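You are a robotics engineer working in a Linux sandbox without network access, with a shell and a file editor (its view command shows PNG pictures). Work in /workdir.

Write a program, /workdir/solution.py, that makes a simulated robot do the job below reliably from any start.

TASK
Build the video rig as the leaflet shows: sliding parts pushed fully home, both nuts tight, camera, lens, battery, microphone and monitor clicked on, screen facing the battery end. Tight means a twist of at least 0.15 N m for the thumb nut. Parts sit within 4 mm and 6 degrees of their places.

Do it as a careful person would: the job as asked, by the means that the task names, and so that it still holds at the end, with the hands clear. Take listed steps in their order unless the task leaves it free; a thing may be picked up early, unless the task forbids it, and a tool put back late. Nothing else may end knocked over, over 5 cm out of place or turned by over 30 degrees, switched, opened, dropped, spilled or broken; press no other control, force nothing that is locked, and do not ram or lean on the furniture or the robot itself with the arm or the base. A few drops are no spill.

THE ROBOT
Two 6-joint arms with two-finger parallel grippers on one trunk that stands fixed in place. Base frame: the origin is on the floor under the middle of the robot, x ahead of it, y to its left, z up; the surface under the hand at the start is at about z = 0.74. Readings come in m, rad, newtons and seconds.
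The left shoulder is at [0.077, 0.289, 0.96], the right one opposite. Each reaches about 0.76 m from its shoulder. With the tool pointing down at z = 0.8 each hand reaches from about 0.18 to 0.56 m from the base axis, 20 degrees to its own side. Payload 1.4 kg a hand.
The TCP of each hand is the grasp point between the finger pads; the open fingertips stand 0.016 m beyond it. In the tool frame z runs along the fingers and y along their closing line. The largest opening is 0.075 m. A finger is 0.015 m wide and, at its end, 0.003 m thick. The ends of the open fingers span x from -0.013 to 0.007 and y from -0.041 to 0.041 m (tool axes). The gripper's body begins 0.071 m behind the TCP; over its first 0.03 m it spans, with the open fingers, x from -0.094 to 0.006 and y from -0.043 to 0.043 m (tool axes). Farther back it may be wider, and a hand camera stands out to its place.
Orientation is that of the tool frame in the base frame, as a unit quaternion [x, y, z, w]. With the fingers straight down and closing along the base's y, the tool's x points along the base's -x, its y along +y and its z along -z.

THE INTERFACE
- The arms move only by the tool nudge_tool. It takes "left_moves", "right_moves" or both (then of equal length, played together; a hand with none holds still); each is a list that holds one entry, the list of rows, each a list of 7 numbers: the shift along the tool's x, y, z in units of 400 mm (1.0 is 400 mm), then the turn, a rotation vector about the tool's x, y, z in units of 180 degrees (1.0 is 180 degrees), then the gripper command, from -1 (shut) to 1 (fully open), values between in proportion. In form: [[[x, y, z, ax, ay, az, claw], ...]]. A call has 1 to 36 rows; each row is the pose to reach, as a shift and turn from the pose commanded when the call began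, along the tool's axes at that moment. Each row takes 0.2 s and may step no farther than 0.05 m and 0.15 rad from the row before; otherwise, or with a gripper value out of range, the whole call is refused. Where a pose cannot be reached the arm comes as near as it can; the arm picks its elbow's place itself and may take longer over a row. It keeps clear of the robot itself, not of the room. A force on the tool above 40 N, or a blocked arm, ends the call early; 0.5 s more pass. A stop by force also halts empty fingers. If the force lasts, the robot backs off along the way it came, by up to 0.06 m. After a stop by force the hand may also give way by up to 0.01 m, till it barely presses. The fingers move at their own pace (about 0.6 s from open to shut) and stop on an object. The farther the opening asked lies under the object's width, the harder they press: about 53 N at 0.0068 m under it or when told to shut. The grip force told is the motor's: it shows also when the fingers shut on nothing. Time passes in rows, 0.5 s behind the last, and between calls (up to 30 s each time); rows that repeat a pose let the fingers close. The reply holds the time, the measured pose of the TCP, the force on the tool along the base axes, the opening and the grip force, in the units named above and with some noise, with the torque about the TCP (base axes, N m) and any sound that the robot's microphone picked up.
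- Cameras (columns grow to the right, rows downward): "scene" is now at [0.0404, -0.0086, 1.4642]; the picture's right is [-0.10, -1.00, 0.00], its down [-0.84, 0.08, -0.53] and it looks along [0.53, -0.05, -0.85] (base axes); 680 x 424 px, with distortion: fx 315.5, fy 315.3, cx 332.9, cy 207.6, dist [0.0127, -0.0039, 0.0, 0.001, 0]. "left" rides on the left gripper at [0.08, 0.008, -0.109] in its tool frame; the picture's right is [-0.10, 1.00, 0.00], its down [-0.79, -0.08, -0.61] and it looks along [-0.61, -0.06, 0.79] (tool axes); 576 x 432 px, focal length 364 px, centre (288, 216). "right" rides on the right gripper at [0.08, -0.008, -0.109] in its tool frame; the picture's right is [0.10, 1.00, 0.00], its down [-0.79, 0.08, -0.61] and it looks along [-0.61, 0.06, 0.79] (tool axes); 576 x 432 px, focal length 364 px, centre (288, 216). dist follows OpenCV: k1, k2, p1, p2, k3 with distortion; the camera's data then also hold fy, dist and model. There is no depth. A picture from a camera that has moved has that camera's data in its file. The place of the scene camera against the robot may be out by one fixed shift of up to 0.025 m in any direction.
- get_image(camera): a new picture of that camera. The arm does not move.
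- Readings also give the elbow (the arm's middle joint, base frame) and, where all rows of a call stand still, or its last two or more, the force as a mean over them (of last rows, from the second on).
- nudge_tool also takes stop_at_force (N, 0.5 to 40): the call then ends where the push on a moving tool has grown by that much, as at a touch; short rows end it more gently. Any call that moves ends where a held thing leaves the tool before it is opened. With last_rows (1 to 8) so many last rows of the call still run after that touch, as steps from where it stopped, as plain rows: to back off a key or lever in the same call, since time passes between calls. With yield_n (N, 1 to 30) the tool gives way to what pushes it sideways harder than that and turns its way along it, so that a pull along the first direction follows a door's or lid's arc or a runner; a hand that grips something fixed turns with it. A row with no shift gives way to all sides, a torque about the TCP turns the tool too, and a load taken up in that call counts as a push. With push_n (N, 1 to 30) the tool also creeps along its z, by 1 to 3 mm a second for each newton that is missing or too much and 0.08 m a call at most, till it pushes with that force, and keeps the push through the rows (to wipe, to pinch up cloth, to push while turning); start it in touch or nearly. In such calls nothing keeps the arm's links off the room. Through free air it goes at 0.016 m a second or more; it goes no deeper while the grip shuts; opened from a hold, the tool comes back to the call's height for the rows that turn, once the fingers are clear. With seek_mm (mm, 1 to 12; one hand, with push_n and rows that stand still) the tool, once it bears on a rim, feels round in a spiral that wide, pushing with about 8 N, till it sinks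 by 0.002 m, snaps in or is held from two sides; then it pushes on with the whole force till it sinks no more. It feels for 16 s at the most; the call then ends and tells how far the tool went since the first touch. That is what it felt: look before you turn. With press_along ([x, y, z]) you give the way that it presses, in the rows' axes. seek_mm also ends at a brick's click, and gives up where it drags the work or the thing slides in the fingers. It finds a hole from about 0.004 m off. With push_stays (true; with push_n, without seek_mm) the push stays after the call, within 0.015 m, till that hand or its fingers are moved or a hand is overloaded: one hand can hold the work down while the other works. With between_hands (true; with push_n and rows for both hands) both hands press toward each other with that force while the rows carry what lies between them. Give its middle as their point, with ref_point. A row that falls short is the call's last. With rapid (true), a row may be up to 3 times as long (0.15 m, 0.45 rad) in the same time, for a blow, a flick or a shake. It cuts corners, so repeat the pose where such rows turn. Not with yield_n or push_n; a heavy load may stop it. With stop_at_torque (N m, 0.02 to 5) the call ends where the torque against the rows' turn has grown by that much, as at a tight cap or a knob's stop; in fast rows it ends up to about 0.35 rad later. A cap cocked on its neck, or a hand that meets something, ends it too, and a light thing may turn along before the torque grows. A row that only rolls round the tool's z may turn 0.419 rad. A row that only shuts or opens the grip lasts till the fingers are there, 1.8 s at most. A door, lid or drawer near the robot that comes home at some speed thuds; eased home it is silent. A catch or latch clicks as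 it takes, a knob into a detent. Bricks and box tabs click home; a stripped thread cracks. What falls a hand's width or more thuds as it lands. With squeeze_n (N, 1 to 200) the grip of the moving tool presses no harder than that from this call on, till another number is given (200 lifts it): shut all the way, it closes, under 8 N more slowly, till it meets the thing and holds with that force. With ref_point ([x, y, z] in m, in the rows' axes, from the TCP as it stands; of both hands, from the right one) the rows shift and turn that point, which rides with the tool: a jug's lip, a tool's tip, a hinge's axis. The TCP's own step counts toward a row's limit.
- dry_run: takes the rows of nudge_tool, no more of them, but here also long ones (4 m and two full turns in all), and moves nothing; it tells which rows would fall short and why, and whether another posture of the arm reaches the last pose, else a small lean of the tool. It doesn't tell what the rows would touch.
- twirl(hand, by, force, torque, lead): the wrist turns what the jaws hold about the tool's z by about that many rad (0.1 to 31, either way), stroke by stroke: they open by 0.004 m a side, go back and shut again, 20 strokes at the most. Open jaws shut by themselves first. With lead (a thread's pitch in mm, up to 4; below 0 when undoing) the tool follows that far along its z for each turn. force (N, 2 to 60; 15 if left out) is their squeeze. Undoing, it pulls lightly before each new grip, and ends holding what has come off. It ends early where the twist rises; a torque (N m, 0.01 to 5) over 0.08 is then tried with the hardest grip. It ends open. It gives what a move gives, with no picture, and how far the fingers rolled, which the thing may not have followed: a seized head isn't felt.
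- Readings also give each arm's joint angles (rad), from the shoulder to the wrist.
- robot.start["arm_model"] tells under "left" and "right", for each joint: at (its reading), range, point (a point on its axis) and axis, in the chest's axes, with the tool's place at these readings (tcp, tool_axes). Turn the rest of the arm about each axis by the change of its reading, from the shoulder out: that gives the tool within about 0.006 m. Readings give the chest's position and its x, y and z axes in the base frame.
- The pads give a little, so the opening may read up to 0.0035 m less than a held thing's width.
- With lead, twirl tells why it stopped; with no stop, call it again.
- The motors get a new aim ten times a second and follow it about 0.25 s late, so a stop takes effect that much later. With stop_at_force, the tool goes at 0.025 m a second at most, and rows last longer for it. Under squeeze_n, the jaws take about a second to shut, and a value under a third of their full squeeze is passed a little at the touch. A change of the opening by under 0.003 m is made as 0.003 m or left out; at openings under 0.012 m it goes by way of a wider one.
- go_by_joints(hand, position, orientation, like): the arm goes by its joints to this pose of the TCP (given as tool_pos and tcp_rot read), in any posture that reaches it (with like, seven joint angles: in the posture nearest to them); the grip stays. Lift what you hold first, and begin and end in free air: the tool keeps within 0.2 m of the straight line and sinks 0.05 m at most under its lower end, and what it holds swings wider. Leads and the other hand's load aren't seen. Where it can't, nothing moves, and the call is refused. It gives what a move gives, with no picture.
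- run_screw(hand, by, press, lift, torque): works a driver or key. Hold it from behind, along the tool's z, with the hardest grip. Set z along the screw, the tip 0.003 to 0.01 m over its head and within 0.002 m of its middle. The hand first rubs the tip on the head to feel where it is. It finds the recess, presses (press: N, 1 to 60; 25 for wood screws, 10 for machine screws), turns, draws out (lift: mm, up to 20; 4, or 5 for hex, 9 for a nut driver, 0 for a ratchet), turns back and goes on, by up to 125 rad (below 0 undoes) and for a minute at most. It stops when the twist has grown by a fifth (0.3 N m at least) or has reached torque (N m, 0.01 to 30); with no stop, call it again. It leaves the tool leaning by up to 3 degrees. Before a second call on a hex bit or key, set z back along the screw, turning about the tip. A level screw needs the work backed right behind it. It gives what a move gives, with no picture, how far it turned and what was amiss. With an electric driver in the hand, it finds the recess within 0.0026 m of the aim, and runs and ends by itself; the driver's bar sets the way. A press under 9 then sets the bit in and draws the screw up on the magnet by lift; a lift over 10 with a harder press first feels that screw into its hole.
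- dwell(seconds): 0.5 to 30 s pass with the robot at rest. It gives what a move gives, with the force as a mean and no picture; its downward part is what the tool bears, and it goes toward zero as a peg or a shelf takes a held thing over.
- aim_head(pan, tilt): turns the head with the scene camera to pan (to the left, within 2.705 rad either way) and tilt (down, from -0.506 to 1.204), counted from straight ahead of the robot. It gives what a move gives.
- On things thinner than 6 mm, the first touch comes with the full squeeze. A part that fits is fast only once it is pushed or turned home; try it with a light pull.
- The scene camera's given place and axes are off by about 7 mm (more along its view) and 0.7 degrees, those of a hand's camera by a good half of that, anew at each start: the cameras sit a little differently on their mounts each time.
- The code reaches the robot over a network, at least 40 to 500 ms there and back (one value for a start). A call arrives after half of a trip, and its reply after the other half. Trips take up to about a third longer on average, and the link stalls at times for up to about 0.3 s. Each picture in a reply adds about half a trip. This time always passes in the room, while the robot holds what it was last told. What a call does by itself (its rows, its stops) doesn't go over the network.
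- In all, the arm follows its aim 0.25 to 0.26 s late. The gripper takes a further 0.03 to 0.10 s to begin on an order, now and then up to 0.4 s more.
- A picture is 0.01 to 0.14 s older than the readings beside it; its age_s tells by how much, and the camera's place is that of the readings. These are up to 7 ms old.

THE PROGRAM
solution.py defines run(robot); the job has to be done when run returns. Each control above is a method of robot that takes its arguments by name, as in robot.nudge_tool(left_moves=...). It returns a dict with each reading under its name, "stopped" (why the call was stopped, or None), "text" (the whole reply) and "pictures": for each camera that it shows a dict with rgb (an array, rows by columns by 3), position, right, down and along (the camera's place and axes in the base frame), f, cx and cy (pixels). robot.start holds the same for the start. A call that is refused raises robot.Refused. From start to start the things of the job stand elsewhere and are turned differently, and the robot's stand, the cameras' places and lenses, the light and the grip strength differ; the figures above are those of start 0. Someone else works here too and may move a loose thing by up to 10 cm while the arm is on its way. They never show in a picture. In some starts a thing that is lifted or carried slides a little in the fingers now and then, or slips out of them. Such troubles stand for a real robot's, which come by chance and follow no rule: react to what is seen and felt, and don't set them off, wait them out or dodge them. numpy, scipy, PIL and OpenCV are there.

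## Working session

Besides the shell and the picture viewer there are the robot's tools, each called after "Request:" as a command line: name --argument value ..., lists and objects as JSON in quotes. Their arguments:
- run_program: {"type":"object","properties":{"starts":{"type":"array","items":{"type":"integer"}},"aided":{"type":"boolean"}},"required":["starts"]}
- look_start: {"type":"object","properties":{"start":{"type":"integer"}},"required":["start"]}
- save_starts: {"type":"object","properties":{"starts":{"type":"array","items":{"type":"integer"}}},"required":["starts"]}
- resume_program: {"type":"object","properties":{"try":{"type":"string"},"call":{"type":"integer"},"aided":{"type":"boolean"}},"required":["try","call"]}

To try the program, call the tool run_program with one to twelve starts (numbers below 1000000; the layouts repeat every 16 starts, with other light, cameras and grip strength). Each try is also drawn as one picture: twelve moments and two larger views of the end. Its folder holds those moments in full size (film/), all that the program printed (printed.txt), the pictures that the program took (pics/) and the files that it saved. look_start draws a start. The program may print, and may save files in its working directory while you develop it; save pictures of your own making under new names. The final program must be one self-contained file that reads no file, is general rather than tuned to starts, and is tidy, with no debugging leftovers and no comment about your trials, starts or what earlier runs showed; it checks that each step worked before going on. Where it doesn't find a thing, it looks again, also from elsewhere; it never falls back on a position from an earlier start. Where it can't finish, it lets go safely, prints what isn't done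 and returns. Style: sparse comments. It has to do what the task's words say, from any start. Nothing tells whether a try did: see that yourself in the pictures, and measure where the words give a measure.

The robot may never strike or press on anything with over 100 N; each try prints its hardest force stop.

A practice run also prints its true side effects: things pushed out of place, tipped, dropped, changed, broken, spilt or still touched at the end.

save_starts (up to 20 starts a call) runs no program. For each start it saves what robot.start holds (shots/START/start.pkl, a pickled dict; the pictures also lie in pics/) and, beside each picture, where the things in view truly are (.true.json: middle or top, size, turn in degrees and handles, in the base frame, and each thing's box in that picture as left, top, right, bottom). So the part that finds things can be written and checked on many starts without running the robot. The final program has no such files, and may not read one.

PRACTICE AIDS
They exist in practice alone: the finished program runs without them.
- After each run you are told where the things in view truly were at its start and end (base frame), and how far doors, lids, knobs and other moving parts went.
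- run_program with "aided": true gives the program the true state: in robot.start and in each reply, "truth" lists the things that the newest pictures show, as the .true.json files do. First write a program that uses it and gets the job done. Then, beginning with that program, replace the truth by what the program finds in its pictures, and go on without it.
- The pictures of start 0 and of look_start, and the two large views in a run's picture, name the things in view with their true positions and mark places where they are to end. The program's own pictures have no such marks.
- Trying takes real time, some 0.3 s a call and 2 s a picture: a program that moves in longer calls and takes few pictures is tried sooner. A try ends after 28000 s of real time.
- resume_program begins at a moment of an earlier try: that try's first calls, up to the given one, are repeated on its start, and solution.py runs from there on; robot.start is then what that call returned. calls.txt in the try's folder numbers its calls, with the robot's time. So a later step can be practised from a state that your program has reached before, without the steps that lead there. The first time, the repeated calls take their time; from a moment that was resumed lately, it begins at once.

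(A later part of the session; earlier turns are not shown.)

```bash
cd /workdir/dev; cat arm.py motion.py grasps.py
```

```text
import contextlib
import re
from space import *

STIFFNESS = np.array([80., 80, 80, 40, 10, 10])
FRICTION = np.array([4, 12, 8, 8, 7, 7]) / 1000
SHAKE = np.array([12, 22, -20, 20, 18, 18]) / 1000
FULL = 0.075
Q_LOW = np.maximum(Q_MIN, [-9, -9, FORE_BEND + 0.08, -9, -9, -9])
# An arm differs from its readings by six joint offsets, three shares of the droop and a shift as a whole.
USUAL_ERRORS = np.array([0, -8, 0, 0, 0, 0, 1, 0, 0, 0, 0, 0]) / 1000
ERROR_SPREAD = np.array([6, 9, 7, 50, 35, 40, 0.6, 0.8, 1, 15, 10, 8]) / 1000


class Trouble(Exception):
    pass


class Missing(Trouble):
    """A thing is not where it was thought to be, and has to be looked for."""

    def __init__(self, thing):
        super().__init__(f'the {thing.name} is not where it was')
        thing.astray = True


def picture_pose(picture):
    axes = np.array([picture[k] for k in ('right', 'down', 'along')]).T
    return pose(Rot.from_matrix(axes).as_matrix(), picture['position'])


def droop(q):
    """Rough gravity moments at the shoulder, elbow and wrist."""
    wrist = 1.6 * np.sin(q[..., 1] + q[..., 2] + q[..., 3])
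    elbow = wrist + 4.8 * np.sin(q[..., 1] + q[..., 2] - FORE_BEND)
    return np.stack([elbow + 7.6 * np.sin(q[..., 1]), elbow, wrist], -1)


class Arm:
    """One arm. Poses and joint angles are the true ones, as far as the calibration knows them."""

    def __init__(self, robot, side):
        self.robot, self.side = robot, side
        self.errors = USUAL_ERRORS
        self.bias, self.opening, self.load, self.held, self.blocks = np.zeros(6), FULL, None, None, {}
        self.note(robot.start)
        self.lose_step()
        self.parked = self.busy = self.clicked = False
        picture = robot.start['pictures'][side]
        self.mount = inv(self.aim) @ picture_pose(picture)
        J = self.sensitivity(self.read, self.aim[:3, 3])[:3] / [[0.002], [0.005], [0.002]]
        # Whatever the joints' errors, the fingertips read within some millimetres of their true place.
        self.tip_firmness = J.T @ J

    def note(self, reply):
        s, self.reply = self.side, reply
        q = np.delete(reply[s + '_joint angles'], 2)
        J = jacobian(s, q)[:3]
        self.read = q + J.T @ np.linalg.solve(J @ J.T + 0.02 * np.eye(3), reply[s + '_tool_pos'] - fk(s, q)[:3, 3])
        self.width, self.force = reply[s + '_gripper_width'], np.array(reply[s + '_wrist_force'])

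    def error_at(self, q):
        e = np.broadcast_to(self.errors[:6], q.shape).copy()
        e[..., 1:4] += self.errors[6:9] * droop(q)
        return e

    def sensitivity(self, read, point):
        """How a point of the tool shifts and turns with the errors."""
        J = jacobian(self.side, read + self.error_at(read), point - self.errors[9:])
        return np.hstack([J, J[:, 1:4] * droop(read), np.eye(6)[:, :3]])

    def at(self, q):
        return shift(*self.errors[9:]) @ fk(self.side, q)

    @property
    def q(self):
        return self.read + self.error_at(self.read)

    @property
    def tool(self):
        return self.at(self.q)

    M = tool

    @property
    def twist(self):
        """The torque about the tool's z, by how far the last joint lags."""
        return -SIDE[self.side] * STIFFNESS[5] * (ik_all(self.side, self.aim) - self.read)[5]

    def balls(self, q, opening=None):
        opening = opening or (self.width if self.held else max(self.width, self.opening))
        return np.vstack([placed(self.at(q), hand_shape(self.side, round(1000 * opening))),
                          placed(shift(*self.errors[9:]), link_balls(self.side, q))])

    def solve(self, M):
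        """True joint angles for tool poses, and how much slack they leave."""
        q = ik_all(self.side, shift(*-self.errors[9:]) @ np.asarray(M))
        return q, np.minimum(slack(q - self.error_at(q)), slack(q) + 0.05)

    def send(self, poses, **options):
        rows = []
        for M in poses:
            twist = twist_between(self.aim, M)
            rows.append([*(twist[:3] / 0.4).tolist(), *(twist[3:] / PI).tolist(), float(2 * self.opening / FULL - 1)])
        self.note(self.robot.nudge_tool(**{self.side + '_moves': [rows]}, **options))
        self.aim, text = poses[-1], self.reply['text']
        self.clicked |= 'heard' in text and 'snap' in text
        [dbg('TEXT', l.split('arm can:')[-1].replace('(1 is at the shoulder)', '')[:110], len(rows)) for l in self.reply['text'].split('\n') if l and not l.startswith(('left_', 'right_', 'chest', 'head', 'clock', 'stop')) and 'joints allow' not in l]
        if self.reply['stopped']:
            self.lose_step()
            raise Trouble(f'the {self.side} arm {self.reply["stopped"]}')
        short = re.search(r'as far as the arm can:([^(]*)', text)
        if short and str(len(rows)) in re.findall(r'\d+', short[1]):
            self.lose_step()
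            if gap(self.aim, poses[-1])[0] > 0.015:
                raise Trouble(f'the {self.side} arm fell short')
        elif short:
            self.in_step = False

    def lose_step(self):
        self.aim, self.goal, self.last, self.in_step = fk(self.side, self.read), self.tool, self.q, False

    def get_in_step(self):
        """Makes the robot's commanded pose known again. Needs free air."""
        if not self.in_step:
            aim = self.command(self.q)
            with contextlib.suppress(self.robot.Refused):
                self.note(self.robot.go_by_joints(hand=self.side, position=aim[:3, 3].tolist(),
                                                  orientation=Rot.from_matrix(aim[:3, :3]).as_quat().tolist()))
                self.aim, self.in_step = aim, True
                if self.reply['stopped']:
                    self.lose_step()

    def yield_to(self, q, force, point):
        """Joint offsets with which the soft arm exerts this force, and maybe torque, at this point of the tool."""
        return jacobian(self.side, q, apply(fk(self.side, q), point))[:len(force)].T @ force / STIFFNESS

    def command(self, q):
        """The pose to ask of the robot for these joint angles, with the load's weight made up for."""
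        aim = q - self.error_at(q) + self.bias
        if self.load:
            weight, centre = self.load
            aim = aim + self.yield_to(q, weight * Z, centre)
        return fk(self.side, np.clip(aim, Q_LOW + 0.004, Q_MAX - 0.004))

    def play(self, qs, **options):
        """Commands these joint angles, a row each."""
        poses, self.last = [self.aim], qs[-1]
        for q in qs:
            poses += line(poses[-1], self.command(q), 0.048, 0.145)
        poses = poses[1:]
        while poses:
            n = next((i for i, M in enumerate(poses) if i == 36 or gap(self.aim, M)[1] > 2.7), len(poses))
            self.send(poses[:n], **options)
            poses = poses[n:] and line(self.aim, poses[n], 0.049, 0.148) + poses[n + 1:]

    def shaken(self, q):
        """Rows that shake the joints' friction out around q."""
        return [q + SHAKE * (-0.72) ** i for i in range(7)] + [q]

    def follow(self, poses, shake=False):
        q, room = self.solve([self.goal, *poses])
        if room[1:].min() < -0.02:
            raise Trouble(f'the {self.side} arm cannot reach')
        q[0] = np.where(np.isnan(q[0]), q[1], q[0])
        self.goal = poses[-1]
        self.play([*(q[1:] + FRICTION * np.tanh(np.diff(q, axis=0) / 0.002)), *(self.shaken(q[-1]) if shake else [])])

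    def slide(self, M, step=0.015, shake=False):
        self.follow(line(self.goal, M, step, 4 * step + 0.02), shake)

    def correct(self, within, point=np.zeros(3), tries=3):
        """Corrects the aim until the point of the tool reads within so much of its goal."""
        q = self.solve(self.goal)[0]
        for _ in range(tries):
            if np.linalg.norm(apply(self.tool, point) - apply(self.goal, point)) < within:
                break
            self.bias = np.clip(self.bias + 0.6 * (q - self.q), -0.04, 0.04)
            self.play(self.shaken(q))

    def settle(self, M, within=0.0015, point=np.zeros(3)):
        self.slide(M, shake=True)
        self.correct(within, point)

    def lean(self, M, force, point, rows=4, wiggle=0.0, stir=()):
        """Aims at M and adds a force at a point of the tool. It may shake the joints, and stir through other poses."""
        q, room = self.solve(M)
        if room < -0.05:
            raise Trouble(f'the {self.side} arm cannot reach')
        end = q + self.yield_to(q, force, point)
        qs = [*np.linspace(self.last, end, rows + 1)[1:], *(end + np.nan_to_num(self.solve(S)[0] - q) for S in stir)]
        self.goal = M
        self.play([p + wiggle * SHAKE * (-1) ** i for i, p in enumerate(qs + [end])] + [end] if wiggle else qs)

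    def grip(self, opening, **options):
        self.opening = float(np.clip(opening, 0, FULL))
        self.send([self.aim], **options)

    def picture(self):
        return self.robot.get_image(camera=self.side)['pictures'][self.side]

    def view(self):
        return HandView(self, self.picture(), self.read, self.width)


class HandView(View):
    """A view whose pose follows the arm's calibration."""

    def __init__(self, arm, picture, read, width):
        key = round(width / 0.002)
        if key not in arm.blocks:
            arm.blocks[key] = hand_depth(picture, arm.side, key * 0.002, arm.mount)
        super().__init__(picture, arm.blocks[key])
        self.arm, self.read, self.errors = arm, read, None
        self.up = self.pose[2, :3]

    @property
    def pose(self):
        if self.errors is not self.arm.errors:
            self.errors = self.arm.errors
            self.known = self.arm.at(self.read + self.arm.error_at(self.read)) @ self.arm.mount
            self.up = self.known[2, :3]
        return self.known
import itertools
from world import *

SURVEY = np.array([(0.35, -0.14, 2.03, 1.3, 1.21, 0.48), (0.72, 0.67, 0.83, 1.43, 1.98, -1.57),
                   (0.12, -0.06, 1.78, 1.27, 2.0, -1.41), (0.1, 0.58, 0.89, 1.38, 1.6, -1.7),
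                   (-0.64, 0.37, 1.39, 1.28, 1.58, -1.69), (-0.89, 0.37, 1.39, 1.28, 1.58, -1.69),
                   (-0.35, 0.58, 0.89, 1.38, 1.54, 1.7), (-0.11, 0.37, 1.39, 1.28, 1.56, 1.69)])
PARK = np.array([-0.9, -0.1, 1.7, 1.4, PI / 2, 0])
RAISE = np.array([0, -1, 0.2, 0.3, 0, 0])


def bezier(points, t):
    points = np.repeat(np.array(points)[:, None], len(t), 1)
    while len(points) > 1:
        points = points[:-1] + t[:, None] * np.diff(points, axis=0)
    return points[0]


def paced(arm, points):
    """Joint angles along a curve, a row apart, easing in and out."""
    qs = bezier(points, np.linspace(0, 1, 25))
    tips = np.array([arm.at(q)[:3, 3] for q in qs])
    rows = np.maximum(np.linalg.norm(np.diff(tips, axis=0), axis=1) / 0.03, np.abs(np.diff(qs, axis=0)).max(1) / 0.1)
    rows = np.r_[0, np.cumsum(rows + 1e-9)]
    t = np.linspace(0, 1, int(rows[-1]) + 3)[1:]
    t -= 0.6 * np.sin(2 * PI * t) / (2 * PI)
    return bezier(points, np.interp(t * rows[-1], rows, np.linspace(0, 1, 25)))


class Mover(World):
    """Moves the arms through free air, and looks around."""

    def other(self, arm):
        return self.arms[1 - self.arms.index(arm)]

    def clearance(self, arm, q, bodies, opening=None, load=None, table=True):
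        """How far the arm and its load, given as balls in the tool frame, stay from everything."""
        M, balls, other = arm.at(q), arm.balls(q, opening), self.other(arm)
        rooms = [stand_distance(placed(fk(arm.side, q - arm.error_at(q)) @ inv(M), balls))]
        if load is not None:
            balls = np.vstack([balls, placed(M, load)])
            rooms.append(stand_distance(balls) + 0.012)
        if other.busy:
            rooms.append(arm_distance(balls, other.balls(other.q)))
        return min(*rooms, table_distance(balls) if table else 1, leaflet_distance(balls, self.leaflet),
                   body_distance(balls, bodies))

    def route(self, arm, start, end):
        bodies = self.bodies(arm.held)
        load = skin_balls(arm.held.model, arm.held.offset)[::2] if arm.held else None
        ends = [(arm.at(q)[:3, 3], self.clearance(arm, q, bodies, load=load)) for q in (start, end)]
        lifts = sorted(itertools.product((0, 0.12, 0.25, 0.45, 0.7), repeat=2), key=lambda h: sum(h) + max(h))
        best, most = None, -0.012
        for k in range(150):
            vias = np.array([start, end]) + np.outer(lifts[k % 25], RAISE)
            vias += RNG.normal(size=(2, 6)) * 0.06 * (k // 25)
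            vias = np.clip(vias, Q_MIN + 0.1, np.maximum(Q_MAX - 0.1, [start, end]))
            qs, worst = paced(arm, [start, vias[0], vias[0], vias[1], vias[1], end]), 0
            for q in RNG.permutation(qs):
                tip = arm.at(q)[:3, 3]
                wanted = min(0.025, *(room - 0.003 + 0.15 * np.linalg.norm(tip - p) for p, room in ends))
                worst = min(worst, self.clearance(arm, q, bodies, load=load) - wanted)
                if worst <= most:
                    break
            if worst == 0:
                return qs
            if worst > most:
                best, most = qs, worst
        if best is None:
            raise Trouble(f'no free way for the {arm.side} arm')
        return best

    def move(self, arm, q, shake=False):
        arm.get_in_step()
        arm.bias = np.zeros(6)
        arm.play([*self.route(arm, arm.q, q), *(arm.shaken(q) if shake else [])])
        arm.goal, arm.parked = arm.at(q), False

    def park(self, arm):
        if not arm.parked and not arm.busy:
            self.move(arm, PARK + arm.error_at(PARK))
            arm.parked = True

    def travel(self, arm, M, shake=False):
        q, room = arm.solve(M)
        if room < -0.02:
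            raise Trouble(f'the {arm.side} arm cannot reach')
        self.park(self.other(arm))
        self.move(arm, q, shake)

    def sweep(self, arm, poses):
        """Pictures from high above the table, with the readings that belong to them."""
        self.park(self.other(arm))
        shots = []
        for q in poses:
            self.move(arm, q + arm.error_at(q))
            shots.append((arm.picture(), arm.read, arm.width))
            arm.opening = 0
        return shots

    def look_from(self, arm, poses):
        arm.opening = 0
        return [HandView(arm, *shot) for shot in self.sweep(arm, poses)]

    def look_everywhere(self):
        poses = SURVEY + RNG.uniform(-1, 1, SURVEY.shape) * [0.2, 0.05, 0.05, 0.1, 0.2, 0.25]
        return [view for arm in self.arms for view in self.look_from(arm, poses)]

    def look_around(self, centre, count=3):
        """Views that between them show the table around a point more than once."""
        points = np.r_[centre[:2], TABLE + 0.02] + RNG.normal(size=(150, 3)) * [0.08, 0.08, 0]
        options, seen, chosen = [], np.zeros(len(points)), []
        for arm in self.arms:
            for q in RNG.uniform((-1, -0.3, 0.8, 1.1, 1.2, -1.8), (1.1, 0.8, 2.2, 1.43, 1.95, 1.8), (500, 6)):
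                T = arm.at(q + arm.error_at(q))
                P = apply(inv(T @ arm.mount), points)
                if T[2, 3] > TABLE + 0.15 and P[:, 2].min() > 0.05:
                    uv = arm.bare.project(P)
                    shown = arm.bare.inside(uv, 25) & (arm.bare.block_depth(uv) > 1)
                    options.append((arm, q, shown / np.maximum(np.linalg.norm(P, axis=1), 0.33)))
        while options and len(chosen) < count:
            arm, q, shown = options.pop(np.argmax([o[2] @ 0.7 ** seen - 40 * sum(
                np.abs(o[1] - q).max() < 0.6 or o[0] is not arm for arm, q in chosen) for o in options]))
            if self.clearance(arm, q + arm.error_at(q), self.bodies()) > 0.028:
                chosen.append((arm, q))
                seen += shown
        return [view for arm, q in chosen for view in self.look_from(arm, [q])]

    def search(self, thing):
        """Finds a thing that has left its place, and whatever else has moved around there."""
        views, centre, old, thing.astray = [], thing.centre, thing.carrier, False
        for attempt in range(4):
            views += self.look_everywhere() if attempt % 2 else self.look_around(centre)
            others = [(t, t.carrier) for t in self.things if t.loose and t is not thing and self.gone(t, views)]
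            for lost, _ in others + [(thing, old)]:
                lost.carrier = None
            for lost, spot in others + [(thing, old)]:
                found = self.find(lost, views, True)
                lost.carrier = lost.carrier or spot
                dbg('  found' if found else '  not found', lost.name, lost.centre * 1000, 'was', apply(spot.M, lost.model.centre) * 1000, lost.M[2, :3])
            if found:
                return candidates.cache_clear()
        raise Trouble(f'the {thing.name} is nowhere to be seen')

    def survey(self):
        views = []
        for arm in self.arms:
            shots = self.sweep(arm, SURVEY)
            first = [(self.robot.start['pictures'][arm.side], None, self.robot.start[arm.side + '_gripper_width'])]
            arm.mount = find_mount(arm.side, [(View(p), width) for p, _, width in first + shots[:2]], arm.mount)
            views += [HandView(arm, *shot) for shot in shots]
            arm.bare = views[-1]
        rough = self.calibrate(views)
        self.things = [Thing(name) for name in KINDS]
        found = self.take_stock(views)
        self.spots = [spot for spot in self.spots if spot not in rough]
        adjust(self.arms, self.spots)
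        for _ in range(2):
            if not found:
                views += self.look_everywhere()
                found = self.take_stock(views)
        self.map_table(views)
        candidates.cache_clear()
        if not found:
            raise Trouble('not found: ' + ', '.join(t.name for t in self.things if not t.carrier))
from motion import *


class Grasp:
    """A tool pose in a part's frame. Those that put the part on the rig have its turn there."""

    def __init__(self, G, width, cost=0.0, spare=18, turn=None, entry=None):
        self.G, self.width, self.cost, self.turn = G, width / 1000, cost, turn
        self.opening = min((width + spare) / 1000, FULL)
        # A skewed grasp begins at another pose, and the fingers swing the part into line.
        self.skewed, self.entry = entry is not None, G if entry is None else entry


def tool_at(tip, closing, approach):
    """The tool pose with the middle between its fingertips at this point, given in mm."""
    R = np.column_stack([np.cross(closing, approach), closing, approach])
    return pose(R, (np.array(tip) - R @ (-1.5, 0, 16)) / 1000)


def fan(points, closing, width, angles, reach=0, cost=0.0, spare=18, around=None, skew=0):
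    """Grasps from many sides of the closing line, with the fingertips so far past each point."""
    grasps, around = [], (-Z if abs(closing[2]) < 0.99 else -X) if around is None else around
    for point, angle, sign in itertools.product(points, np.radians(angles), (1, -1)):
        approach = rexp(closing * angle) @ around
        G = tool_at(point + reach * approach, sign * closing, approach)
        for lean in np.radians(np.unique(pm(skew))):
            R = rexp(np.cross(closing, approach) * lean)
            entry = tool_at(point + reach * R @ approach, sign * R @ closing, R @ approach) if skew else None
            grasps.append(Grasp(G, width, cost, spare, entry=entry))
    return grasps


def final(tip, closing, width, cameras, turns=(np.eye(3),), cost=0.0, spare=14, tilts=(0,)):
    """Grasps from above with the hand's camera on one of these sides, for each turn that leaves the part the same."""
    return [Grasp(pose(turn.T) @ tool_at(tip, closing * np.sign(np.cross(closing, -Z) @ camera),
                                         rexp(closing * np.radians(tilt)) @ -Z),
                  width, cost + abs(tilt) / 80, spare, pose(turn))
            for camera in cameras for turn in turns for tilt in tilts]


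def rolled(points, width, rolls, angles, reach, cost, spare=14):
    """Grasps from around a cylinder that lies along x."""
    return [g for a in np.radians(rolls) for g in fan(points, rx(a) @ Y, width, angles, reach, cost, spare, rx(a) @ -Z)]


ROUND, STEEP, TILTS = np.arange(0, 360, 15), np.arange(-45, 46, 7.5), (0, -12, 12, -24, 24)
BOTH, TWELVE = (np.eye(3), rz(PI)), [rz(k * PI / 6) for k in range(12)]
GRASPS = {
    'rod': final((25, 0, -5.5), Y, 15, [-X], BOTH) + fan([(0, 0, -5)], Y, 15, STEEP, spare=14)
    + rolled([(-76, 0, 0), (76, 0, 0)], 15, (-30, -15, 0, 15, 30), (0,), 8, 1.5),
    'lens': final((-46, 0, -11), Y, 48.4, [-X]) + final((-32, 0, -11), Y, 48.4, [X], cost=0.2)
    + final((-46, 0, -6), Y, 48.4, [-X], [rx(a) for a in (-0.45, -0.25, 0.25, 0.45)], 0.6)
    + fan([(-35, 0, 0)], Y, 48.4, ROUND, 11) + rolled([(-35, 0, 0)], 48.4, (-21, -14, 14, 21), (0,), 6, 0.6, 11),
    'focus': final((0, 0, -8), X, 24.8, [Y, -Y], tilts=TILTS[:3])
    + fan([(0, -8, -8), (0, 18, -8)], X, 24.8, STEEP, cost=0.1)
    + fan([(0, 0, 3), (0, 22, 3)], X, 24.8, STEEP[::2], 3, 2.0, 24, skew=14),
    'matte': final((-4, 0, 81), X, 40, [Y, -Y], tilts=TILTS)
    + fan([(-4, 0, 66), (-4, -22, 72), (-4, 22, 72)], X, 40, STEEP)
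    + fan([(-4, 0, 88)], X, 40, STEEP[::2], 16, 2.0, 35, skew=14)
    + fan([(-4, 0, 90)], X, 40, STEEP[::2], 16, 3.0, 35, skew=28),
    'filter': final((0, 0, 83), X, 7.2, [Y, -Y], BOTH, tilts=(*TILTS, -36, 36)) + fan([(0, 0, 83)], X, 7.2, STEEP)
    + [g for s in (1, -1) for g in fan([(1.6 * s, 0, 87)], Y, 32, STEEP, cost=0.5, around=s * X)],
    'plate': final((0, 0, 2), Y, 44, [X, -X], tilts=TILTS)
    + fan([(0, 0, 2.5), (-20, 0, 2.5), (20, 0, 2.5)], Y, 44, STEEP, cost=0.1)
    + fan([(68, 0, 10.5)], X, 12, STEEP, cost=1.5) + fan([(-68, 0, 10.5)], X, 20, STEEP, cost=1.5),
    'battery': final((0, 0, 30), Y, 56, [X, -X], BOTH, tilts=TILTS) + final((0, 0, 35), X, 32, [Y, -Y], BOTH, 0.4)
    + fan([(0, 0, 30), (0, 0, 40)], Y, 56, ROUND, 12) + fan([(0, 0, 30)], X, 32, ROUND, 8)
    + fan([(0, 0, 30)], Z, 60, ROUND, 10, 0.2),
    'camera': final((0, 0, 35), Y, 58, [X, -X], spare=17) + fan([(0, 0, 38)], Y, 58, ROUND, 6)
    + fan([(0, 0, 35), (-8, 0, 35), (8, 0, 35)], Z, 70, ROUND, 2, 1.0),
    'mic': final((0, 0, 2), Y, 30, [X, -X], tilts=TILTS) + fan([(0, 0, 7)], X, 30, ROUND, 8, 0.2)
    + rolled([(26, 0, 36.3)], 19.8, ROUND, (-30, 0, 30), 5, 0.33)
    + rolled([(26, 0, 36.3)], 19.8, ROUND, (-30, 0, 30), 9, 0.2)
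    + rolled([(-42, 0, 36.3)], 28.8, ROUND, (-34, 0, 34), 9, 1.5),
    'monitor': final((0, 0, 42), X, 16, [Y, -Y], tilts=TILTS) + fan([(0, 0, 41)], X, 16, ROUND, 2)
    + fan([(-6, 0, 5), (8, 0, 2)], Y, 30, ROUND, cost=0.3)
    + fan([(-3, -16, 41), (-3, 16, 41), (-3, -25, 41), (-3, 25, 41)], Z, 54, STEEP * 1.5, cost=0.3, spare=16),
    'nut': [g for R in TWELVE for g in final((0, 0, 5), R @ Y, 22, [R @ X], TWELVE)]
    + [g for R in TWELVE[:6] for g in fan([(0, 0, 10)], R @ Y, 22, ROUND, 6)],
}



def pokes(tip, approaches, cost=0.0):
    """Poses of the shut fingers with their tips at a point, from these directions and with any roll."""
    return [Grasp(tool_at(tip, rexp(a * roll) @ unit(np.cross(a, X)), a), 0, cost + 2 * (1 + a[2]), 0, np.eye(4))
            for a in approaches for roll in np.arange(4) * PI / 2]


# Grasps with which a part that is on the rig is brought the rest of its way, where not those that put it on.
ONWARD = {'rod': final((-5, 0, -5.5), Y, 15, [-X, X], spare=12) + final((-50, 0, -5.5), Y, 15, [-X, X], cost=0.3, spare=12)
          + pokes((-103, 0, -7), [ry(-a) @ -Z for a in (0.1, 0.25, 0.4)], 0.5)[1::2],
          'focus': pokes((-15.5, 0, 2), [ry(-a) @ -Z for a in (0.17, 0.3)])[1::2]
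          + final((-21.7, 0, -2), Y, 0, [X], cost=0.3, spare=0) + pokes((-15.5, 19, 9), [rx(-0.5) @ -Z], 2)[1::2],
          'nut': final((0, 0, 5), Y, 22, [X], spare=18)}
TONGUE = final((43, 0, 47), X, 10.6, [Y, -Y], spare=24, tilts=TILTS)
BRACES = [g for y in (0, -35, 35) for g in pokes((73, y, 13.5), [ry(a) @ -Z for a in (0.1, 0.3, 0.5)])]


@functools.cache
def usable(name, side):
    """The grasps in which the hand can come in and shut without touching the part elsewhere."""
    own = [(MODELS[name], np.eye(4))]

    def fits(g):
        shut, wide = (hand_shape(side, round(1000 * w)) for w in (g.width + 0.003, g.opening))
        poses = [(g.entry @ shift(z=-back), wide) for back in (0, 0.012, 0.03)] + [(g.G, shut)]
        return all(body_distance(placed(M, balls), own) > 0.0004 for M, balls in poses)

    return [g for g in GRASPS[name] if fits(g)]


class Step:
    """A part's place on the rig, the way it goes there, how far, its leading point and what takes it. In mm."""

    def __init__(self, name, place, way, depth, lead, host, force, held=None):
        self.name, self.place, self.way, self.depth = name, shift(*np.array(place) / 1000), way, depth / 1000
        self.lead, self.host, self.force, self.held = np.array(lead) / 1000, host, force, (held or depth) / 1000
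        self.caught, self.twist = (0.0003, pose(rz(-1.2))) if name == 'nut' else (0.004, np.eye(4))
        self.solids, self.clicks, self.mouth = at(SHAPES[name], *place), force > 20, apply(self.at(0), self.lead)

    def at(self, depth):
        return shift(*self.way * (depth - self.depth)) @ self.place


STEPS = [Step('rod', (-112.5, 30, 31.1), X, 65, (100, 0, 0), 'base', 11, 42),
         Step('rod', (-112.5, -30, 31.1), X, 65, (100, 0, 0), 'base', 11, 42),
         Step('focus', (-89.9, 0, 31.1), X, 135, (12.4, 0, 0), 'rod', 12, 115),
         Step('camera', (-32.5, 0, 46), -Z, 7.5, (0, 0, 0), 'base', 37),
         Step('lens', (-77.5, 0, 86), X, 10, (10, 0, 0), 'camera', 37),
         Step('matte', (-166.5, 0, 31.1), X, 62, (16, 0, 0), 'rod', 12),
         Step('battery', (43, 0, 46), -Z, 12, (0, 0, 0), 'base', 37),
         Step('filter', (-157.9, 0, 47.6), -Z, 79.5, (0, 0, 0), 'matte', 8),
         Step('plate', (-32.5, 0, 116), -Z, 17.5, (0, 0, 0), 'camera', 10),
         Step('nut', (-57.5, 0, 124.7), -Z, 8.8, (0, 0, 0), 'camera', 4, 2),
         Step('nut', (-7.5, 0, 124.7), -Z, 8.8, (0, 0, 0), 'camera', 4, 2),
         Step('mic', (-100.5, 0, 124.7), -Z, 8.8, (0, 0, 0), 'plate', 37),
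         Step('monitor', (35.5, 0, 124.7), -Z, 8.8, (0, 0, 0), 'plate', 37)]


@functools.cache
def rig_model(steps, base=True):
    """The parts of these steps in their places, as one model."""
    solids = SHAPES['base'] * base + [solid for step in steps for solid in step.solids]
    return Model(solids) if solids else None
```

```bash
cd /workdir/dev; cat plan.py skills.py ground.py
```

```text
import collections
from scipy.spatial import cKDTree
from grasps import *

# The stances in which parts are put down, where not only upright.
STEADY = {'camera': [0, 1, 2, 3, 4], 'monitor': [0, 1, 2, 3], 'battery': [0, 1, 2, 3, 4], 'mic': [0, 1, 2],
          'nut': [0, 2]}
LIFT = 0.035
Leg = collections.namedtuple('Leg', 'cost thing arm grasp place', defaults=[None] * 3)


def outline(bodies):
    """Points that cover the bodies as seen from above."""
    points = np.vstack([apply(M, model.skin)[:, :2] for model, M in bodies] + [np.full((1, 2), 9)])
    return np.unique(np.round(points / 0.006), axis=0) * 0.006


def built(B, steps=STEPS):
    return [(MODELS['base'], B)] + [(MODELS[s.name], B @ s.place) for s in steps]


def lanes(B, steps=STEPS):
    """The rig with the room that its sliding parts need."""
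    return built(B) + [(MODELS[s.name], B @ s.at(depth)) for s in steps if s.way is X
                       for depth in np.arange(-0.015, s.depth, 0.02)]


def strain(arm, poses):
    """A cost for tool poses that grows toward the end of the arm's reach."""
    room = arm.solve(poses)[1]
    return np.where(room > 0.03, 6 * np.maximum(0.15 - room, 0), np.inf)


def fitting_cost(arm, B, step, grasps):
    """What it costs to put the part on with each grasp, for one or many poses of the base."""
    cost = np.full(B.shape[:-2] + (len(grasps),), np.inf)
    for k, g in enumerate(grasps):
        if g.turn is not None:
            poses = [shift(z=0.008) @ step.at(-0.015), step.place @ step.twist]
            cost[..., k] = strain(arm, B[..., None, :, :] @ (np.array(poses) @ g.turn @ g.G)).max(-1)
    return cost


class Planner(Mover):
    """Chooses grasps, and places where a part is put down to be gripped anew."""

    def placements(self, thing, keep_out):
        """Poses in which the part could be put down, with what they cost."""
        found, cradled = [], thing.name in ('rod', 'filter')
        if cradled:
            rest = self.all(thing.name + ' rest')[0]
            slots = [rest.M @ shift(*np.array(place) / 1000) for _, place in CRADLED[rest.name]]
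            found = [(M @ pose(R), 0.5) for M in slots for R in BOTH
                     if body_distance(skin_balls(thing.model, M), self.bodies(thing, rest)) > 0.005]
        taken = cKDTree(np.vstack([outline(self.bodies(thing)), keep_out]))
        grid = np.stack(np.meshgrid(np.arange(0.22, 0.56, 0.015), np.arange(-0.56, 0.6, 0.015)), -1).reshape(-1, 2)
        free = np.minimum(taken.query(grid)[0], self.margin(grid) - 0.01)
        reach = np.hypot(grid[:, 0] - 0.06, np.abs(grid[:, 1]) - 0.3)
        shared = np.hypot(grid[:, 0] - 0.06, np.abs(grid[:, 1]) + 0.3) < 0.48
        worth = np.minimum(free - thing.model.radius, 0.05) - 0.5 * np.maximum(np.abs(reach - 0.34) - 0.09, 0)
        worth, spots = np.where(free > 0.035, worth + 0.02 * shared, -1), []
        while len(spots) < 14 and worth.max() > -0.1:
            spots.append(grid[worth.argmax()])
            worth[np.linalg.norm(grid - spots[-1], axis=1) < 0.06] = -1
        for k, yaw in itertools.product(STEADY.get(thing.name, [0]), np.arange(16) * PI / 8):
            S = STANCES[thing.name][k]
            shape = thin(outline([(thing.model, pose(rz(yaw)) @ S)])[:-1], 60)
            points = np.reshape(spots, (-1, 1, 2)) + shape
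            room = np.minimum(taken.query(points)[0], self.margin(points)).min(1, initial=1)
            found += [(on_table(*p, yaw) @ S, 2 * cradled + 8 * max(0.05 - r, 0))
                      for p, r in zip(spots, room) if r > 0.018]
        return found

    def touched(self, balls, thing):
        return [t for t in self.things if t is not thing and body_distance(balls, [(t.model, t.M)]) < (
            -0.0005 if t.name == thing.name + ' rest' else 0.004)]

    def in_the_way(self, arm, thing, T, opening):
        """The things that keep the open hand from this pose, or None if the arm does not get there at all."""
        poses = np.array([T, T @ shift(z=-0.02), T @ shift(z=-0.045), shift(z=LIFT) @ T])
        qs, room = arm.solve(poses)
        if room.min() < 0 or min(self.clearance(arm, q, [], opening, table=False) for q in qs) < 0.002:
            return None
        eye = (poses[2] @ arm.mount)[:3, 3]
        if SLAB.cast(eye, apply(T, [(0, 0, 0.01)]) - 0.005 * X - eye)[0][0] < 1:
            return None
        return self.touched(np.vstack([placed(P, hand_shape(arm.side, round(1000 * opening))) for P in poses]), thing)

    def in_the_lane(self, arm, thing, step, grasp):
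        """The things that keep the hand from putting the part on, or None if the arm or the rig does."""
        poses = self.site @ np.array([step.at(depth) for depth in np.linspace(step.held, -0.015, 5)])
        qs, rig = arm.solve(poses @ grasp.turn @ grasp.G)[0], built(self.site, STEPS[:STEPS.index(step)])
        if min(self.clearance(arm, q, rig, grasp.width + 0.006) for q in qs[::4]) < 0.0005:
            return None
        if step.name == 'lens' and not self.brace_for(arm, qs[0], self.site):
            return None
        if step is not self.step:
            return []
        balls = np.vstack([arm.balls(q, grasp.opening) for q in qs] + [skin_balls(thing.model, M) for M in poses])
        return [t for t in self.touched(balls, thing) if t.loose]

    def brace_for(self, arm, q, B):
        """A tool pose in which the other arm can hold the base down while this one has these joint angles."""
        other, rig = self.other(arm), built(B, STEPS[:5])
        poses = B @ np.array([g.G for g in BRACES])
        costs = np.maximum(strain(other, poses), strain(other, poses @ shift(z=-0.05))) + [g.cost for g in BRACES]
        for k in np.flatnonzero(np.isfinite(costs)):
            joints = other.solve(poses[k] @ shift(z=-0.005))[0]
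            balls = other.balls(joints, 0.001)
            room = min(arm_distance(balls, arm.balls(q, 0.06)), stand_distance(balls), leaflet_distance(balls, self.leaflet))
            costs[k] += 30 * max(0.06 - room, 0) if room > 0.012 and body_distance(balls, rig) > 0.002 else np.inf
        return BRACES[costs.argmin()] if np.isfinite(costs.min()) else None

    def plan(self, thing, step, keep_out, waiting=()):
        """The first leg of a part's cheapest way onto the rig. If other things wait for it, it is only put aside."""
        options = [(arm, g) for arm in self.arms for g in usable(thing.name, arm.side)]
        places, putting = (np.array(a) for a in zip((thing.M, np.inf), *self.placements(thing, keep_out)))
        gripping, fitting = [], []
        for arm in self.arms:
            grasps = usable(thing.name, arm.side)
            T, cost = places[:, None] @ np.array([g.G for g in grasps]), np.array([g.cost for g in grasps])
            T[0] = thing.M @ np.array([g.entry for g in grasps])
            low = np.zeros(T.shape[:2])
            for k, g in enumerate(grasps):
                balls = hand_shape(arm.side, round(1000 * g.opening))
                rows, index = np.unique(T[:, k, 2].round(5), axis=0, return_inverse=True)
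                low[:, k] = ((rows[:, :3] @ balls[:, :3].T - balls[:, 3] * 1.4).min(1) + rows[:, 3])[index]
            ok = (low > TABLE + 0.0012) & (T[..., 2, 2] < -0.2)
            c = np.full(ok.shape, np.inf)
            c[ok] = np.maximum(strain(arm, T[ok]), strain(arm, shift(z=LIFT) @ T[ok])) + 0.8 * (1 + T[ok][:, 2, 2])
            gripping.append(c + cost / 2)
            fitting.append(fitting_cost(arm, self.site, step, grasps) + cost / 2)
        gripping, fitting = np.hstack(gripping), np.hstack(fitting)
        gripping[0] += [1.5 * thing.failed.count((arm.side, g.G.tobytes())) for arm, g in options]
        square = np.array([np.inf if g.skewed else 0 for _, g in options])
        checked = {}
        while True:
            to_go, legs = fitting, []
            for _ in range(4):
                onward = gripping + square + to_go
                through = gripping + (1 + putting + onward.min(1))[:, None]
                legs.append((through.min(0), through.argmin(0), onward.argmin(1)))
                to_go = np.minimum(fitting, legs[-1][0])
            total = gripping[0] + (legs[-1][0] if waiting else to_go)
            k = total.argmin()
            if not np.isfinite(total[k]):
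                return Leg(np.inf, thing)
            path = [(0, k)]
            for cost, place, pick in legs[::-1]:
                if cost[k] < fitting[k] or waiting and len(path) == 1:
                    path += [(place[k], k), (place[k], pick[place[k]])]
                    k = path[-1][1]
            for p, k in [leg for leg in path + [(-1, k)] if leg not in checked]:
                arm, g = options[k]
                if p < 0:
                    found = self.in_the_lane(arm, thing, step, g)
                else:
                    found = self.in_the_way(arm, thing, places[p] @ (g.G if p else g.entry), g.opening)
                checked[p, k] = found
                if found != []:
                    loose = found and p <= 0 and all(t.portable and t not in waiting for t in found)
                    (fitting if p < 0 else gripping[p])[k] += 4 * len(found) if loose else np.inf
                    break
            else:
                self.path = [(p, *options[k], places[p]) for p, k in path]
                (arm, g), found = options[path[0][1]], checked[path[0]] or checked[-1, path[-1][1]]
                if not found:
                    return Leg(total.min(), thing, arm, g, places[path[1][0]] if len(path) > 1 else None)
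                hand = placed(thing.M @ g.entry, hand_shape(arm.side, round(1000 * g.opening)))[:, :2]
                leg = self.put_aside(found[0], np.vstack([keep_out, hand]), (*waiting, thing))
                if leg.arm:
                    return leg._replace(cost=total.min())
                if checked[path[0]]:
                    gripping[path[0]] = np.inf
                else:
                    fitting[path[-1][1]] = np.inf

    def put_aside(self, thing, keep_out, waiting):
        step = next(s for s in STEPS if s.name == thing.name and s not in self.done)
        return self.plan(thing, step, np.vstack([keep_out, outline([(thing.model, thing.M)])]), waiting)
from plan import *

WEIGHT = dict(rod=1.7, focus=1.7, camera=5.7, lens=2.3, matte=2.2, battery=2.0, filter=0.7, plate=2.5, nut=0.3, mic=1.6,
              monitor=2.0)


def spiral(width):
    r = width * np.sqrt(np.linspace(0, 1, int(width / 0.0003)))
    return np.column_stack([r * np.cos(2400 * r), r * np.sin(2400 * r), 0 * r])


class Handler(Planner):
    """Picks things up and puts them down."""

    def away(self, arm, T, way, load=None):
        """A tool pose moved along the way until the hand and its load are clear of everything."""
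        bodies, best = self.bodies(arm.held), shift(*0.03 * way) @ T
        for distance in (0.035, 0.045, 0.06, 0.075, 0.09, 0.11):
            q, room = arm.solve(shift(*distance * way) @ T)
            if room < 0:
                break
            best = shift(*distance * way) @ T
            if min(self.clearance(arm, q, bodies, opening, load) for opening in (None, 0.004)) > 0.011:
                break
        return best

    def inspect(self, arm, thing):
        """Where a lying thing is as this hand sees it."""
        match = self.match(arm.view(), thing, 0.005, 0.08)
        if match.quality < 0.45:
            match = max(match, self.match(match.view, thing, 0.012, 0.2), key=lambda m: m.quality)
        dbg('  see', thing.name, f'{match.quality:.2f} {match.shown:.2f}', twist_between(thing.M, match.place) * 1000, [round(float(preference(match.view, thing.model, match.M, turned(thing.model, match.M, R), self.bodies(thing, view=match.view))), 3) for R in TWINS.get(thing.name, [])]); match.quality < 0.5 and shot(match.view, [(thing.model, match.M)] + self.bodies(thing, view=match.view))
        if match.quality < 0.3 or match.shown < 0.2:
            raise Missing(thing)
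        R = self.best_twin(thing, [match], 0.02)
        if R is not None:
            self.lay(thing, turned(thing.model, match.place, R))
            raise Trouble(f'the {thing.name} lies the other way round')
        if gap(match.place, thing.M)[0] > 0.008:
            self.lay(thing, match.place)
        thing.carrier.add(match)
        adjust(self.arms, self.spots)
        for other in self.things:
            if other.loose and self.gone(other, [match.view]):
                raise Missing(other)
        return match.place

    def check_hold(self, arm, view):
        """Measures how the held thing sits in the fingers. Only a clearly different and better fit counts as a slip."""
        thing, A, others = arm.held, adjoint(inv(arm.seat)), self.bodies(arm.held, view=view)
        tight, *loose = (Match(view, thing.model, inv(arm.mount) @ arm.seat,
                               A @ np.diag(np.array([slide, 0.6, slide, 8, turn, 8]) / 1000) ** 2 @ A.T, others)
                         for slide, turn in ((1, 12), (3, 70), (7, 250)))
        best = max(loose, key=lambda m: m.score * m.colours)
        dbg('  hold', thing.name, *(f'{m.score:.2f}/{m.colours:.2f}' for m in (tight, *loose)), tight.n, twist_between(inv(arm.seat), inv(arm.mount @ tight.M)) * 1000); tight.score < 0.5 and shot(view, [(thing.model, tight.M)])
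        thing.offset = arm.mount @ tight.M
        if best.score * best.colours > tight.score * tight.colours + 0.05:
            if np.percentile(np.abs(best.edges.offsets(tight.M)[0] - best.edges.offsets(best.M)[0]), 95) > 2.5:
                dbg('  SLIP', twist_between(inv(arm.seat), inv(arm.mount @ best.M)) * 1000); shot(view, [(thing.model, best.M)])
                thing.offset = arm.seat = arm.mount @ best.M

    def take_hold(self, arm, thing, grasp):
        """Shuts the fingers on a thing that lies, and returns its pose as this hand saw it."""
        arm.opening, arm.grasp, arm.in_step, T = grasp.opening, grasp, False, thing.M @ grasp.entry
        back = inv(T) @ self.away(arm, T, -T[:3, 2])
        self.travel(arm, T @ back, True)
        for _ in range(3):
            T = self.inspect(arm, thing) @ grasp.entry
            distance, angle = gap(arm.tool, T @ back)
            arm.slide(T @ back, shake=distance > 0.006 or angle > 0.06)
            if distance < 0.006 and angle < 0.06:
                break
        arm.settle(T)
        if gap(arm.tool, T)[0] > 0.008:
            raise Trouble(f'the hand does not get to the {thing.name}')
        off = (inv(T) @ arm.tool)[:3, 3]
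        arm.grip(0)
        dbg('  grip', thing.name, round(arm.width * 1000, 1), grasp.width * 1000, off * 1000)
        if not -0.005 < arm.width - grasp.width < 0.003:
            arm.grip(grasp.opening)
            arm.slide(T @ back)
            raise Trouble(f'the grip on the {thing.name} failed')
        arm.seat = inv(grasp.G @ shift(off[0], 0, off[2]))
        return T @ inv(grasp.entry)

    def pick(self, arm, thing, grasp):
        T = self.take_hold(arm, thing, grasp) @ grasp.entry
        arm.held, arm.origin = thing, thing.M
        thing.ride(arm, arm.seat)
        arm.load = WEIGHT[thing.name], apply(thing.offset, thing.model.centre)
        up = self.away(arm, T, Z, skin_balls(thing.model, thing.offset))
        arm.slide(up, 0.01, True)
        J = jacobian(arm.side, arm.q, thing.centre)[2]; dbg('  weight', round(WEIGHT[thing.name] + J[1:3] @ (STIFFNESS * (arm.solve(up)[0] - arm.q))[1:3] / (J[1:3] @ J[1:3]), 1))
        arm.glance = arm.view()
        self.check_hold(arm, arm.glance)

    def let_go(self, arm, opening):
        arm.held = arm.load = None
        with contextlib.suppress(Trouble):
            arm.lean(arm.tool, 0 * Z, 0 * Z, 3)
        arm.grip(opening, squeeze_n=200)

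    def put_down(self, arm, M):
        thing = arm.held
        self.travel(arm, self.away(arm, M @ inv(thing.offset), Z, skin_balls(thing.model, thing.offset)), True)
        self.check_hold(arm, arm.view())
        T = M @ inv(thing.offset)
        arm.slide(shift(z=(arm.goal - T)[2, 3]) @ T)
        arm.slide(shift(z=0.003) @ T, 0.01, True)
        centre = apply(thing.offset, thing.model.centre)
        arm.lean(T, -(3 + WEIGHT[thing.name]) * Z, centre, 4, 0.5)
        if (thing.M - M)[2, 3] > 0.012 and thing.name == 'filter':
            arm.lean(arm.tool, -3 * Z, centre, 3, 0.5, [shift(*p) @ arm.tool for p in spiral(0.008)])
            arm.lean(T, -4 * Z, centre, 8, 0.5)
        dbg('  down', twist_between(M, thing.M) * 1000)
        if (thing.M - M)[2, 3] > 0.012:
            arm.origin = None
            raise Trouble(f'the {thing.name} does not get down')
        self.lay(thing, thing.M)
        self.let_go(arm, arm.grasp.opening)
        arm.slide(self.away(arm, arm.tool, -T[:3, 2]), 0.01)
        self.inspect(arm, thing)

    def carry_out(self, leg, finish=None):
        """Picks the leg's thing up, and puts it down or hands it to finish."""
        dbg(leg.thing.name, leg.arm.side, round(leg.cost, 1), leg.place is not None and leg.place[:3, 3] * 1000, round(np.degrees(np.arccos(-(leg.thing.M @ leg.grasp.G)[2, 2].round(6)))))
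        leg.thing.failed.append((leg.arm.side, leg.grasp.G.tobytes()))
        self.pick(leg.arm, leg.thing, leg.grasp)
        finish(leg.arm) if leg.place is None else self.put_down(leg.arm, leg.place)
        leg.thing.failed.pop()

    def set_free(self, arm):
        """After a trouble: gets the hand into free air, and puts down what it still holds."""
        thing = arm.held
        if thing:
            with contextlib.suppress(Trouble):
                arm.send([arm.aim] * 3)
            if arm.width < max(arm.grasp.width - 0.008, 0.003):
                dbg('  LOST', thing.name, thing.centre * 1000, arm.width)
                self.lay(thing, thing.M)
                arm.held, arm.load, thing.astray = None, None, True
        load = skin_balls(thing.model, thing.offset) if arm.held else None
        arm.goal = arm.tool
        with contextlib.suppress(Trouble):
            arm.slide(self.away(arm, arm.tool, Z if arm.held else unit(Z - arm.tool[:3, 2]), load), 0.01)
        if arm.held:
            self.check_hold(arm, arm.view())
            places = [(arm.origin, 0)] * (arm.origin is not None) + self.placements(thing, outline(lanes(self.site)))
            T = np.array([M for M, _ in places]) @ inv(thing.offset)
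            hand = hand_shape(arm.side, round(1000 * arm.grasp.opening))
            costs = strain(arm, T) + [cost + 300 * max(-table_distance(placed(P, hand)), 0) for P, (_, cost) in zip(T, places)]
            for k in np.argsort(costs + 0.3 * RNG.random(len(costs)))[:np.isfinite(costs).sum()]:
                if self.in_the_way(arm, thing, T[k], arm.grasp.opening) == []:
                    return self.put_down(arm, places[k][0])
            raise Trouble(f'there is no place for the {thing.name}')
from skills import *

SITES = np.array([on_table(x, y, yaw) for x in np.arange(0.24, 0.53, 0.02) for y in np.arange(-0.24, 0.25, 0.02)
                  for yaw in np.arange(36) * PI / 18])
LANE, FOOT = (cKDTree(outline(bodies)[:-1]) for bodies in (lanes(np.eye(4)), built(np.eye(4), [])))


def strokes(A, B):
    turn = np.arccos(np.clip(np.sum(A[..., :2, 0] * B[..., :2, 0], -1), -1, 1))
    return np.hypot(np.linalg.norm((A - B)[..., :2, 3], axis=-1) / 0.055, turn / 0.55)


def nearness(shape, sites, thing):
    """How near a thing comes to a shape of the rig at each of these sites, as seen from above."""
    points = thin(outline([(thing.model, thing.M)])[:-1], 70)
    return shape.query((points - sites[:, None, :2, 3]) @ sites[:, :2, :2], distance_upper_bound=0.1)[0].min(1)


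class Preparer(Handler):
    """Gets the base to where the arms can build on it, with room around it."""

    def reach_cost(self, sites):
        """What the arms' reach makes the steps cost at each of these sites."""
        total = np.zeros(len(sites))
        for step in STEPS:
            i, costs = np.flatnonzero(np.isfinite(total)), []
            grasps = list({(g.turn @ g.G).round(4).__add__(0).tobytes(): g for g in GRASPS[step.name]
                           if g.turn is not None}.values())
            for arm in self.arms:
                above = [pose(R @ DOWN, t.centre + 0.02 * Z) for R in TWELVE for t in self.all(step.name)]
                handover = 0 if not above or np.isfinite(strain(arm, above)).any() else 8 if step.name in ('rod', 'filter') else 1.5
                cost = handover + (fitting_cost(arm, sites[i], step, grasps) + [g.cost for g in grasps]).min(1)
                if step.name == 'lens':
                    cost += strain(self.other(arm), sites[i, None] @ np.array([g.G for g in BRACES[:12]])).min(1)
                    cost += np.where(SIDE[arm.side] * sites[i, 1, 0] > 0.1, np.inf, 0)
                costs.append(cost)
            total[i] += np.min(costs, 0)
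            if step.name == 'nut':
                poses = sites[i, None] @ np.array([step.at(-0.01) @ g.turn @ g.G for g in grasps])
                rolls = np.max([np.sum(arm.solve(poses)[1] > 0.14, 1) for arm in self.arms], 0)
                total[i] += np.where(rolls > 2, 0.4 * np.maximum(6 - rolls, 0), np.inf)
        points = thin(LANE.data, 150) @ sites[:, :2, :2].transpose(0, 2, 1) + sites[:, None, :2, 3]
        foot = thin(FOOT.data, 60) @ sites[:, :2, :2].transpose(0, 2, 1) + sites[:, None, :2, 3]
        room = np.minimum(self.margin(foot).min(1), self.margin(points, False).min(1))
        room = np.minimum(room, points[..., 0].min(1) - 0.15)
        return total + np.where(room > 0.02, 30 * np.maximum(0.07 - room, 0), np.inf)

    def choose_site(self):
        """The best site, the base's way there, and the things that are in the way."""
        here, things = self.base.M, [t for t in self.things if t.loose]
        sites, costs = np.vstack([[here], self.sites]), np.r_[self.reach_cost(here[None]), self.site_costs]
        costs[1:] += 0.8 + 0.7 * strokes(here, self.sites)
        spare, blocks = np.r_[0, np.full(len(self.sites), 0.01)], {}
        for thing in things:
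            room = nearness(LANE, sites, thing) - spare - 0.045 * (thing.centre[2] > TABLE + 0.04 and not thing.portable)
            blocks[thing] = (room < 0.02) & thing.portable
            if thing.portable:
                costs += 1.2 * blocks[thing]
            elif thing.name == 'lens rest':
                costs += 1.5 * (room < 0.005) + 20 * (nearness(FOOT, sites, thing) < spare)
            else:
                costs += 20 * (room < 0.008) + 40 * np.maximum(0.03 - room, 0)
        best = np.inf, None
        for k in np.argsort(costs):
            if costs[k] >= best[0]:
                break
            way = np.array(line(here, sites[k], 0.015, 0.12))
            met = [t for t in things if k and nearness(FOOT, way, t).min() < (0.016 if t.portable else 0.007)]
            cost = costs[k] + sum(1.2 if t.portable else 20 for t in met if not blocks[t][k])
            if cost < best[0]:
                best = cost, sites[k], way[:len(way) * bool(k)], [t for t in things if t.portable and (blocks[t][k] or t in met)]
        if best[1] is None:
            raise Trouble('there is no place to build the rig')
        dbg('site', round(best[0], 1), round(costs[0], 1), *(np.r_[M[:2, 3] * 1000, np.degrees(yaw_of(M))].round() for M in (here, best[1])), [t.name for t in best[3]])
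        return best[1:]

    def drag(self, goal):
        """Grips the base by its tongue, takes some of its weight and draws it to the goal."""
        base = self.base

        def cost(arm, g):
            poses = np.array([shift(z=LIFT) @ base.M, base.M, goal, shift(z=LIFT) @ goal]) @ g.G
            blocked = any(self.in_the_way(arm, base, T, g.opening) != [] for T in poses[1:3])
            return g.cost + 2 * strain(arm, poses).max() + 9 * blocked + base.failed.count((arm, g))

        arm, grasp = min(itertools.product(self.arms, TONGUE), key=lambda option: cost(*option))
        base.failed.append((arm, grasp))
        B, tips = self.take_hold(arm, base, grasp), 0.01 * Z
        motion = unit(np.r_[(goal - B)[:2, 3], 0, 0, 0, 0.1 * yaw_of(goal @ inv(B))])
        wrench, limits = motion * [8, 8, 0, 0, 0, 0.7] + [0, 0, 15, 0, 0, 0], np.array([20, 20, 15, 0, 0, 1.3])
        try:
            arm.lean(B @ inv(arm.seat), 15 * Z, tips)
            for M in line(B, goal, 0.007, 0.08):
                T = M @ inv(arm.seat)
                arm.lean(T, wrench, tips)
                lag = np.r_[apply(T, tips) - apply(arm.tool, tips), rlog(T[:3, :3] @ arm.tool[:3, :3].T)]
                dbg('  drag', wrench[[0, 1, 5]], lag * 1000, round(arm.width * 1000, 1))
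                wrench = np.clip(wrench + lag * [120, 120, 0, 0, 0, 3], -limits, limits)
                if lag[2] < -0.009 or abs(arm.width - grasp.width) > 0.004:
                    break
        finally:
            self.let_go(arm, grasp.opening)
            self.lay(base, arm.tool @ arm.seat)
        arm.slide(self.away(arm, arm.tool, Z), 0.01)
        base.failed.pop()
        self.inspect(arm, base)

    def make_room(self):
        """Does what comes next, and tells whether the building can begin."""
        self.site, way, things = self.choose_site()
        if things:
            keep_out = outline(lanes(self.site) + [(self.base.model, M) for M in way])
            keep_out = np.vstack([keep_out + 0.015 * R[0, :2] for R in TWELVE[::2]])
            legs = [self.put_aside(thing, keep_out, [self.base]) for thing in things]
            for leg in legs:
                leg.thing.stuck = not any(other.arm for other in legs)
            if not things[0].stuck:
                self.carry_out(min(legs, key=lambda leg: leg.cost))
        elif len(way):
            self.drag(between(self.base.M, self.site, 1 / np.ceil(strokes(self.base.M, self.site))))
        return not things and not len(way)

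    def rate_sites(self):
        costs = self.reach_cost(SITES)
        self.site, self.step = self.base.M, None
        self.sites, self.site_costs = SITES[np.isfinite(costs)], costs[np.isfinite(costs)]
```

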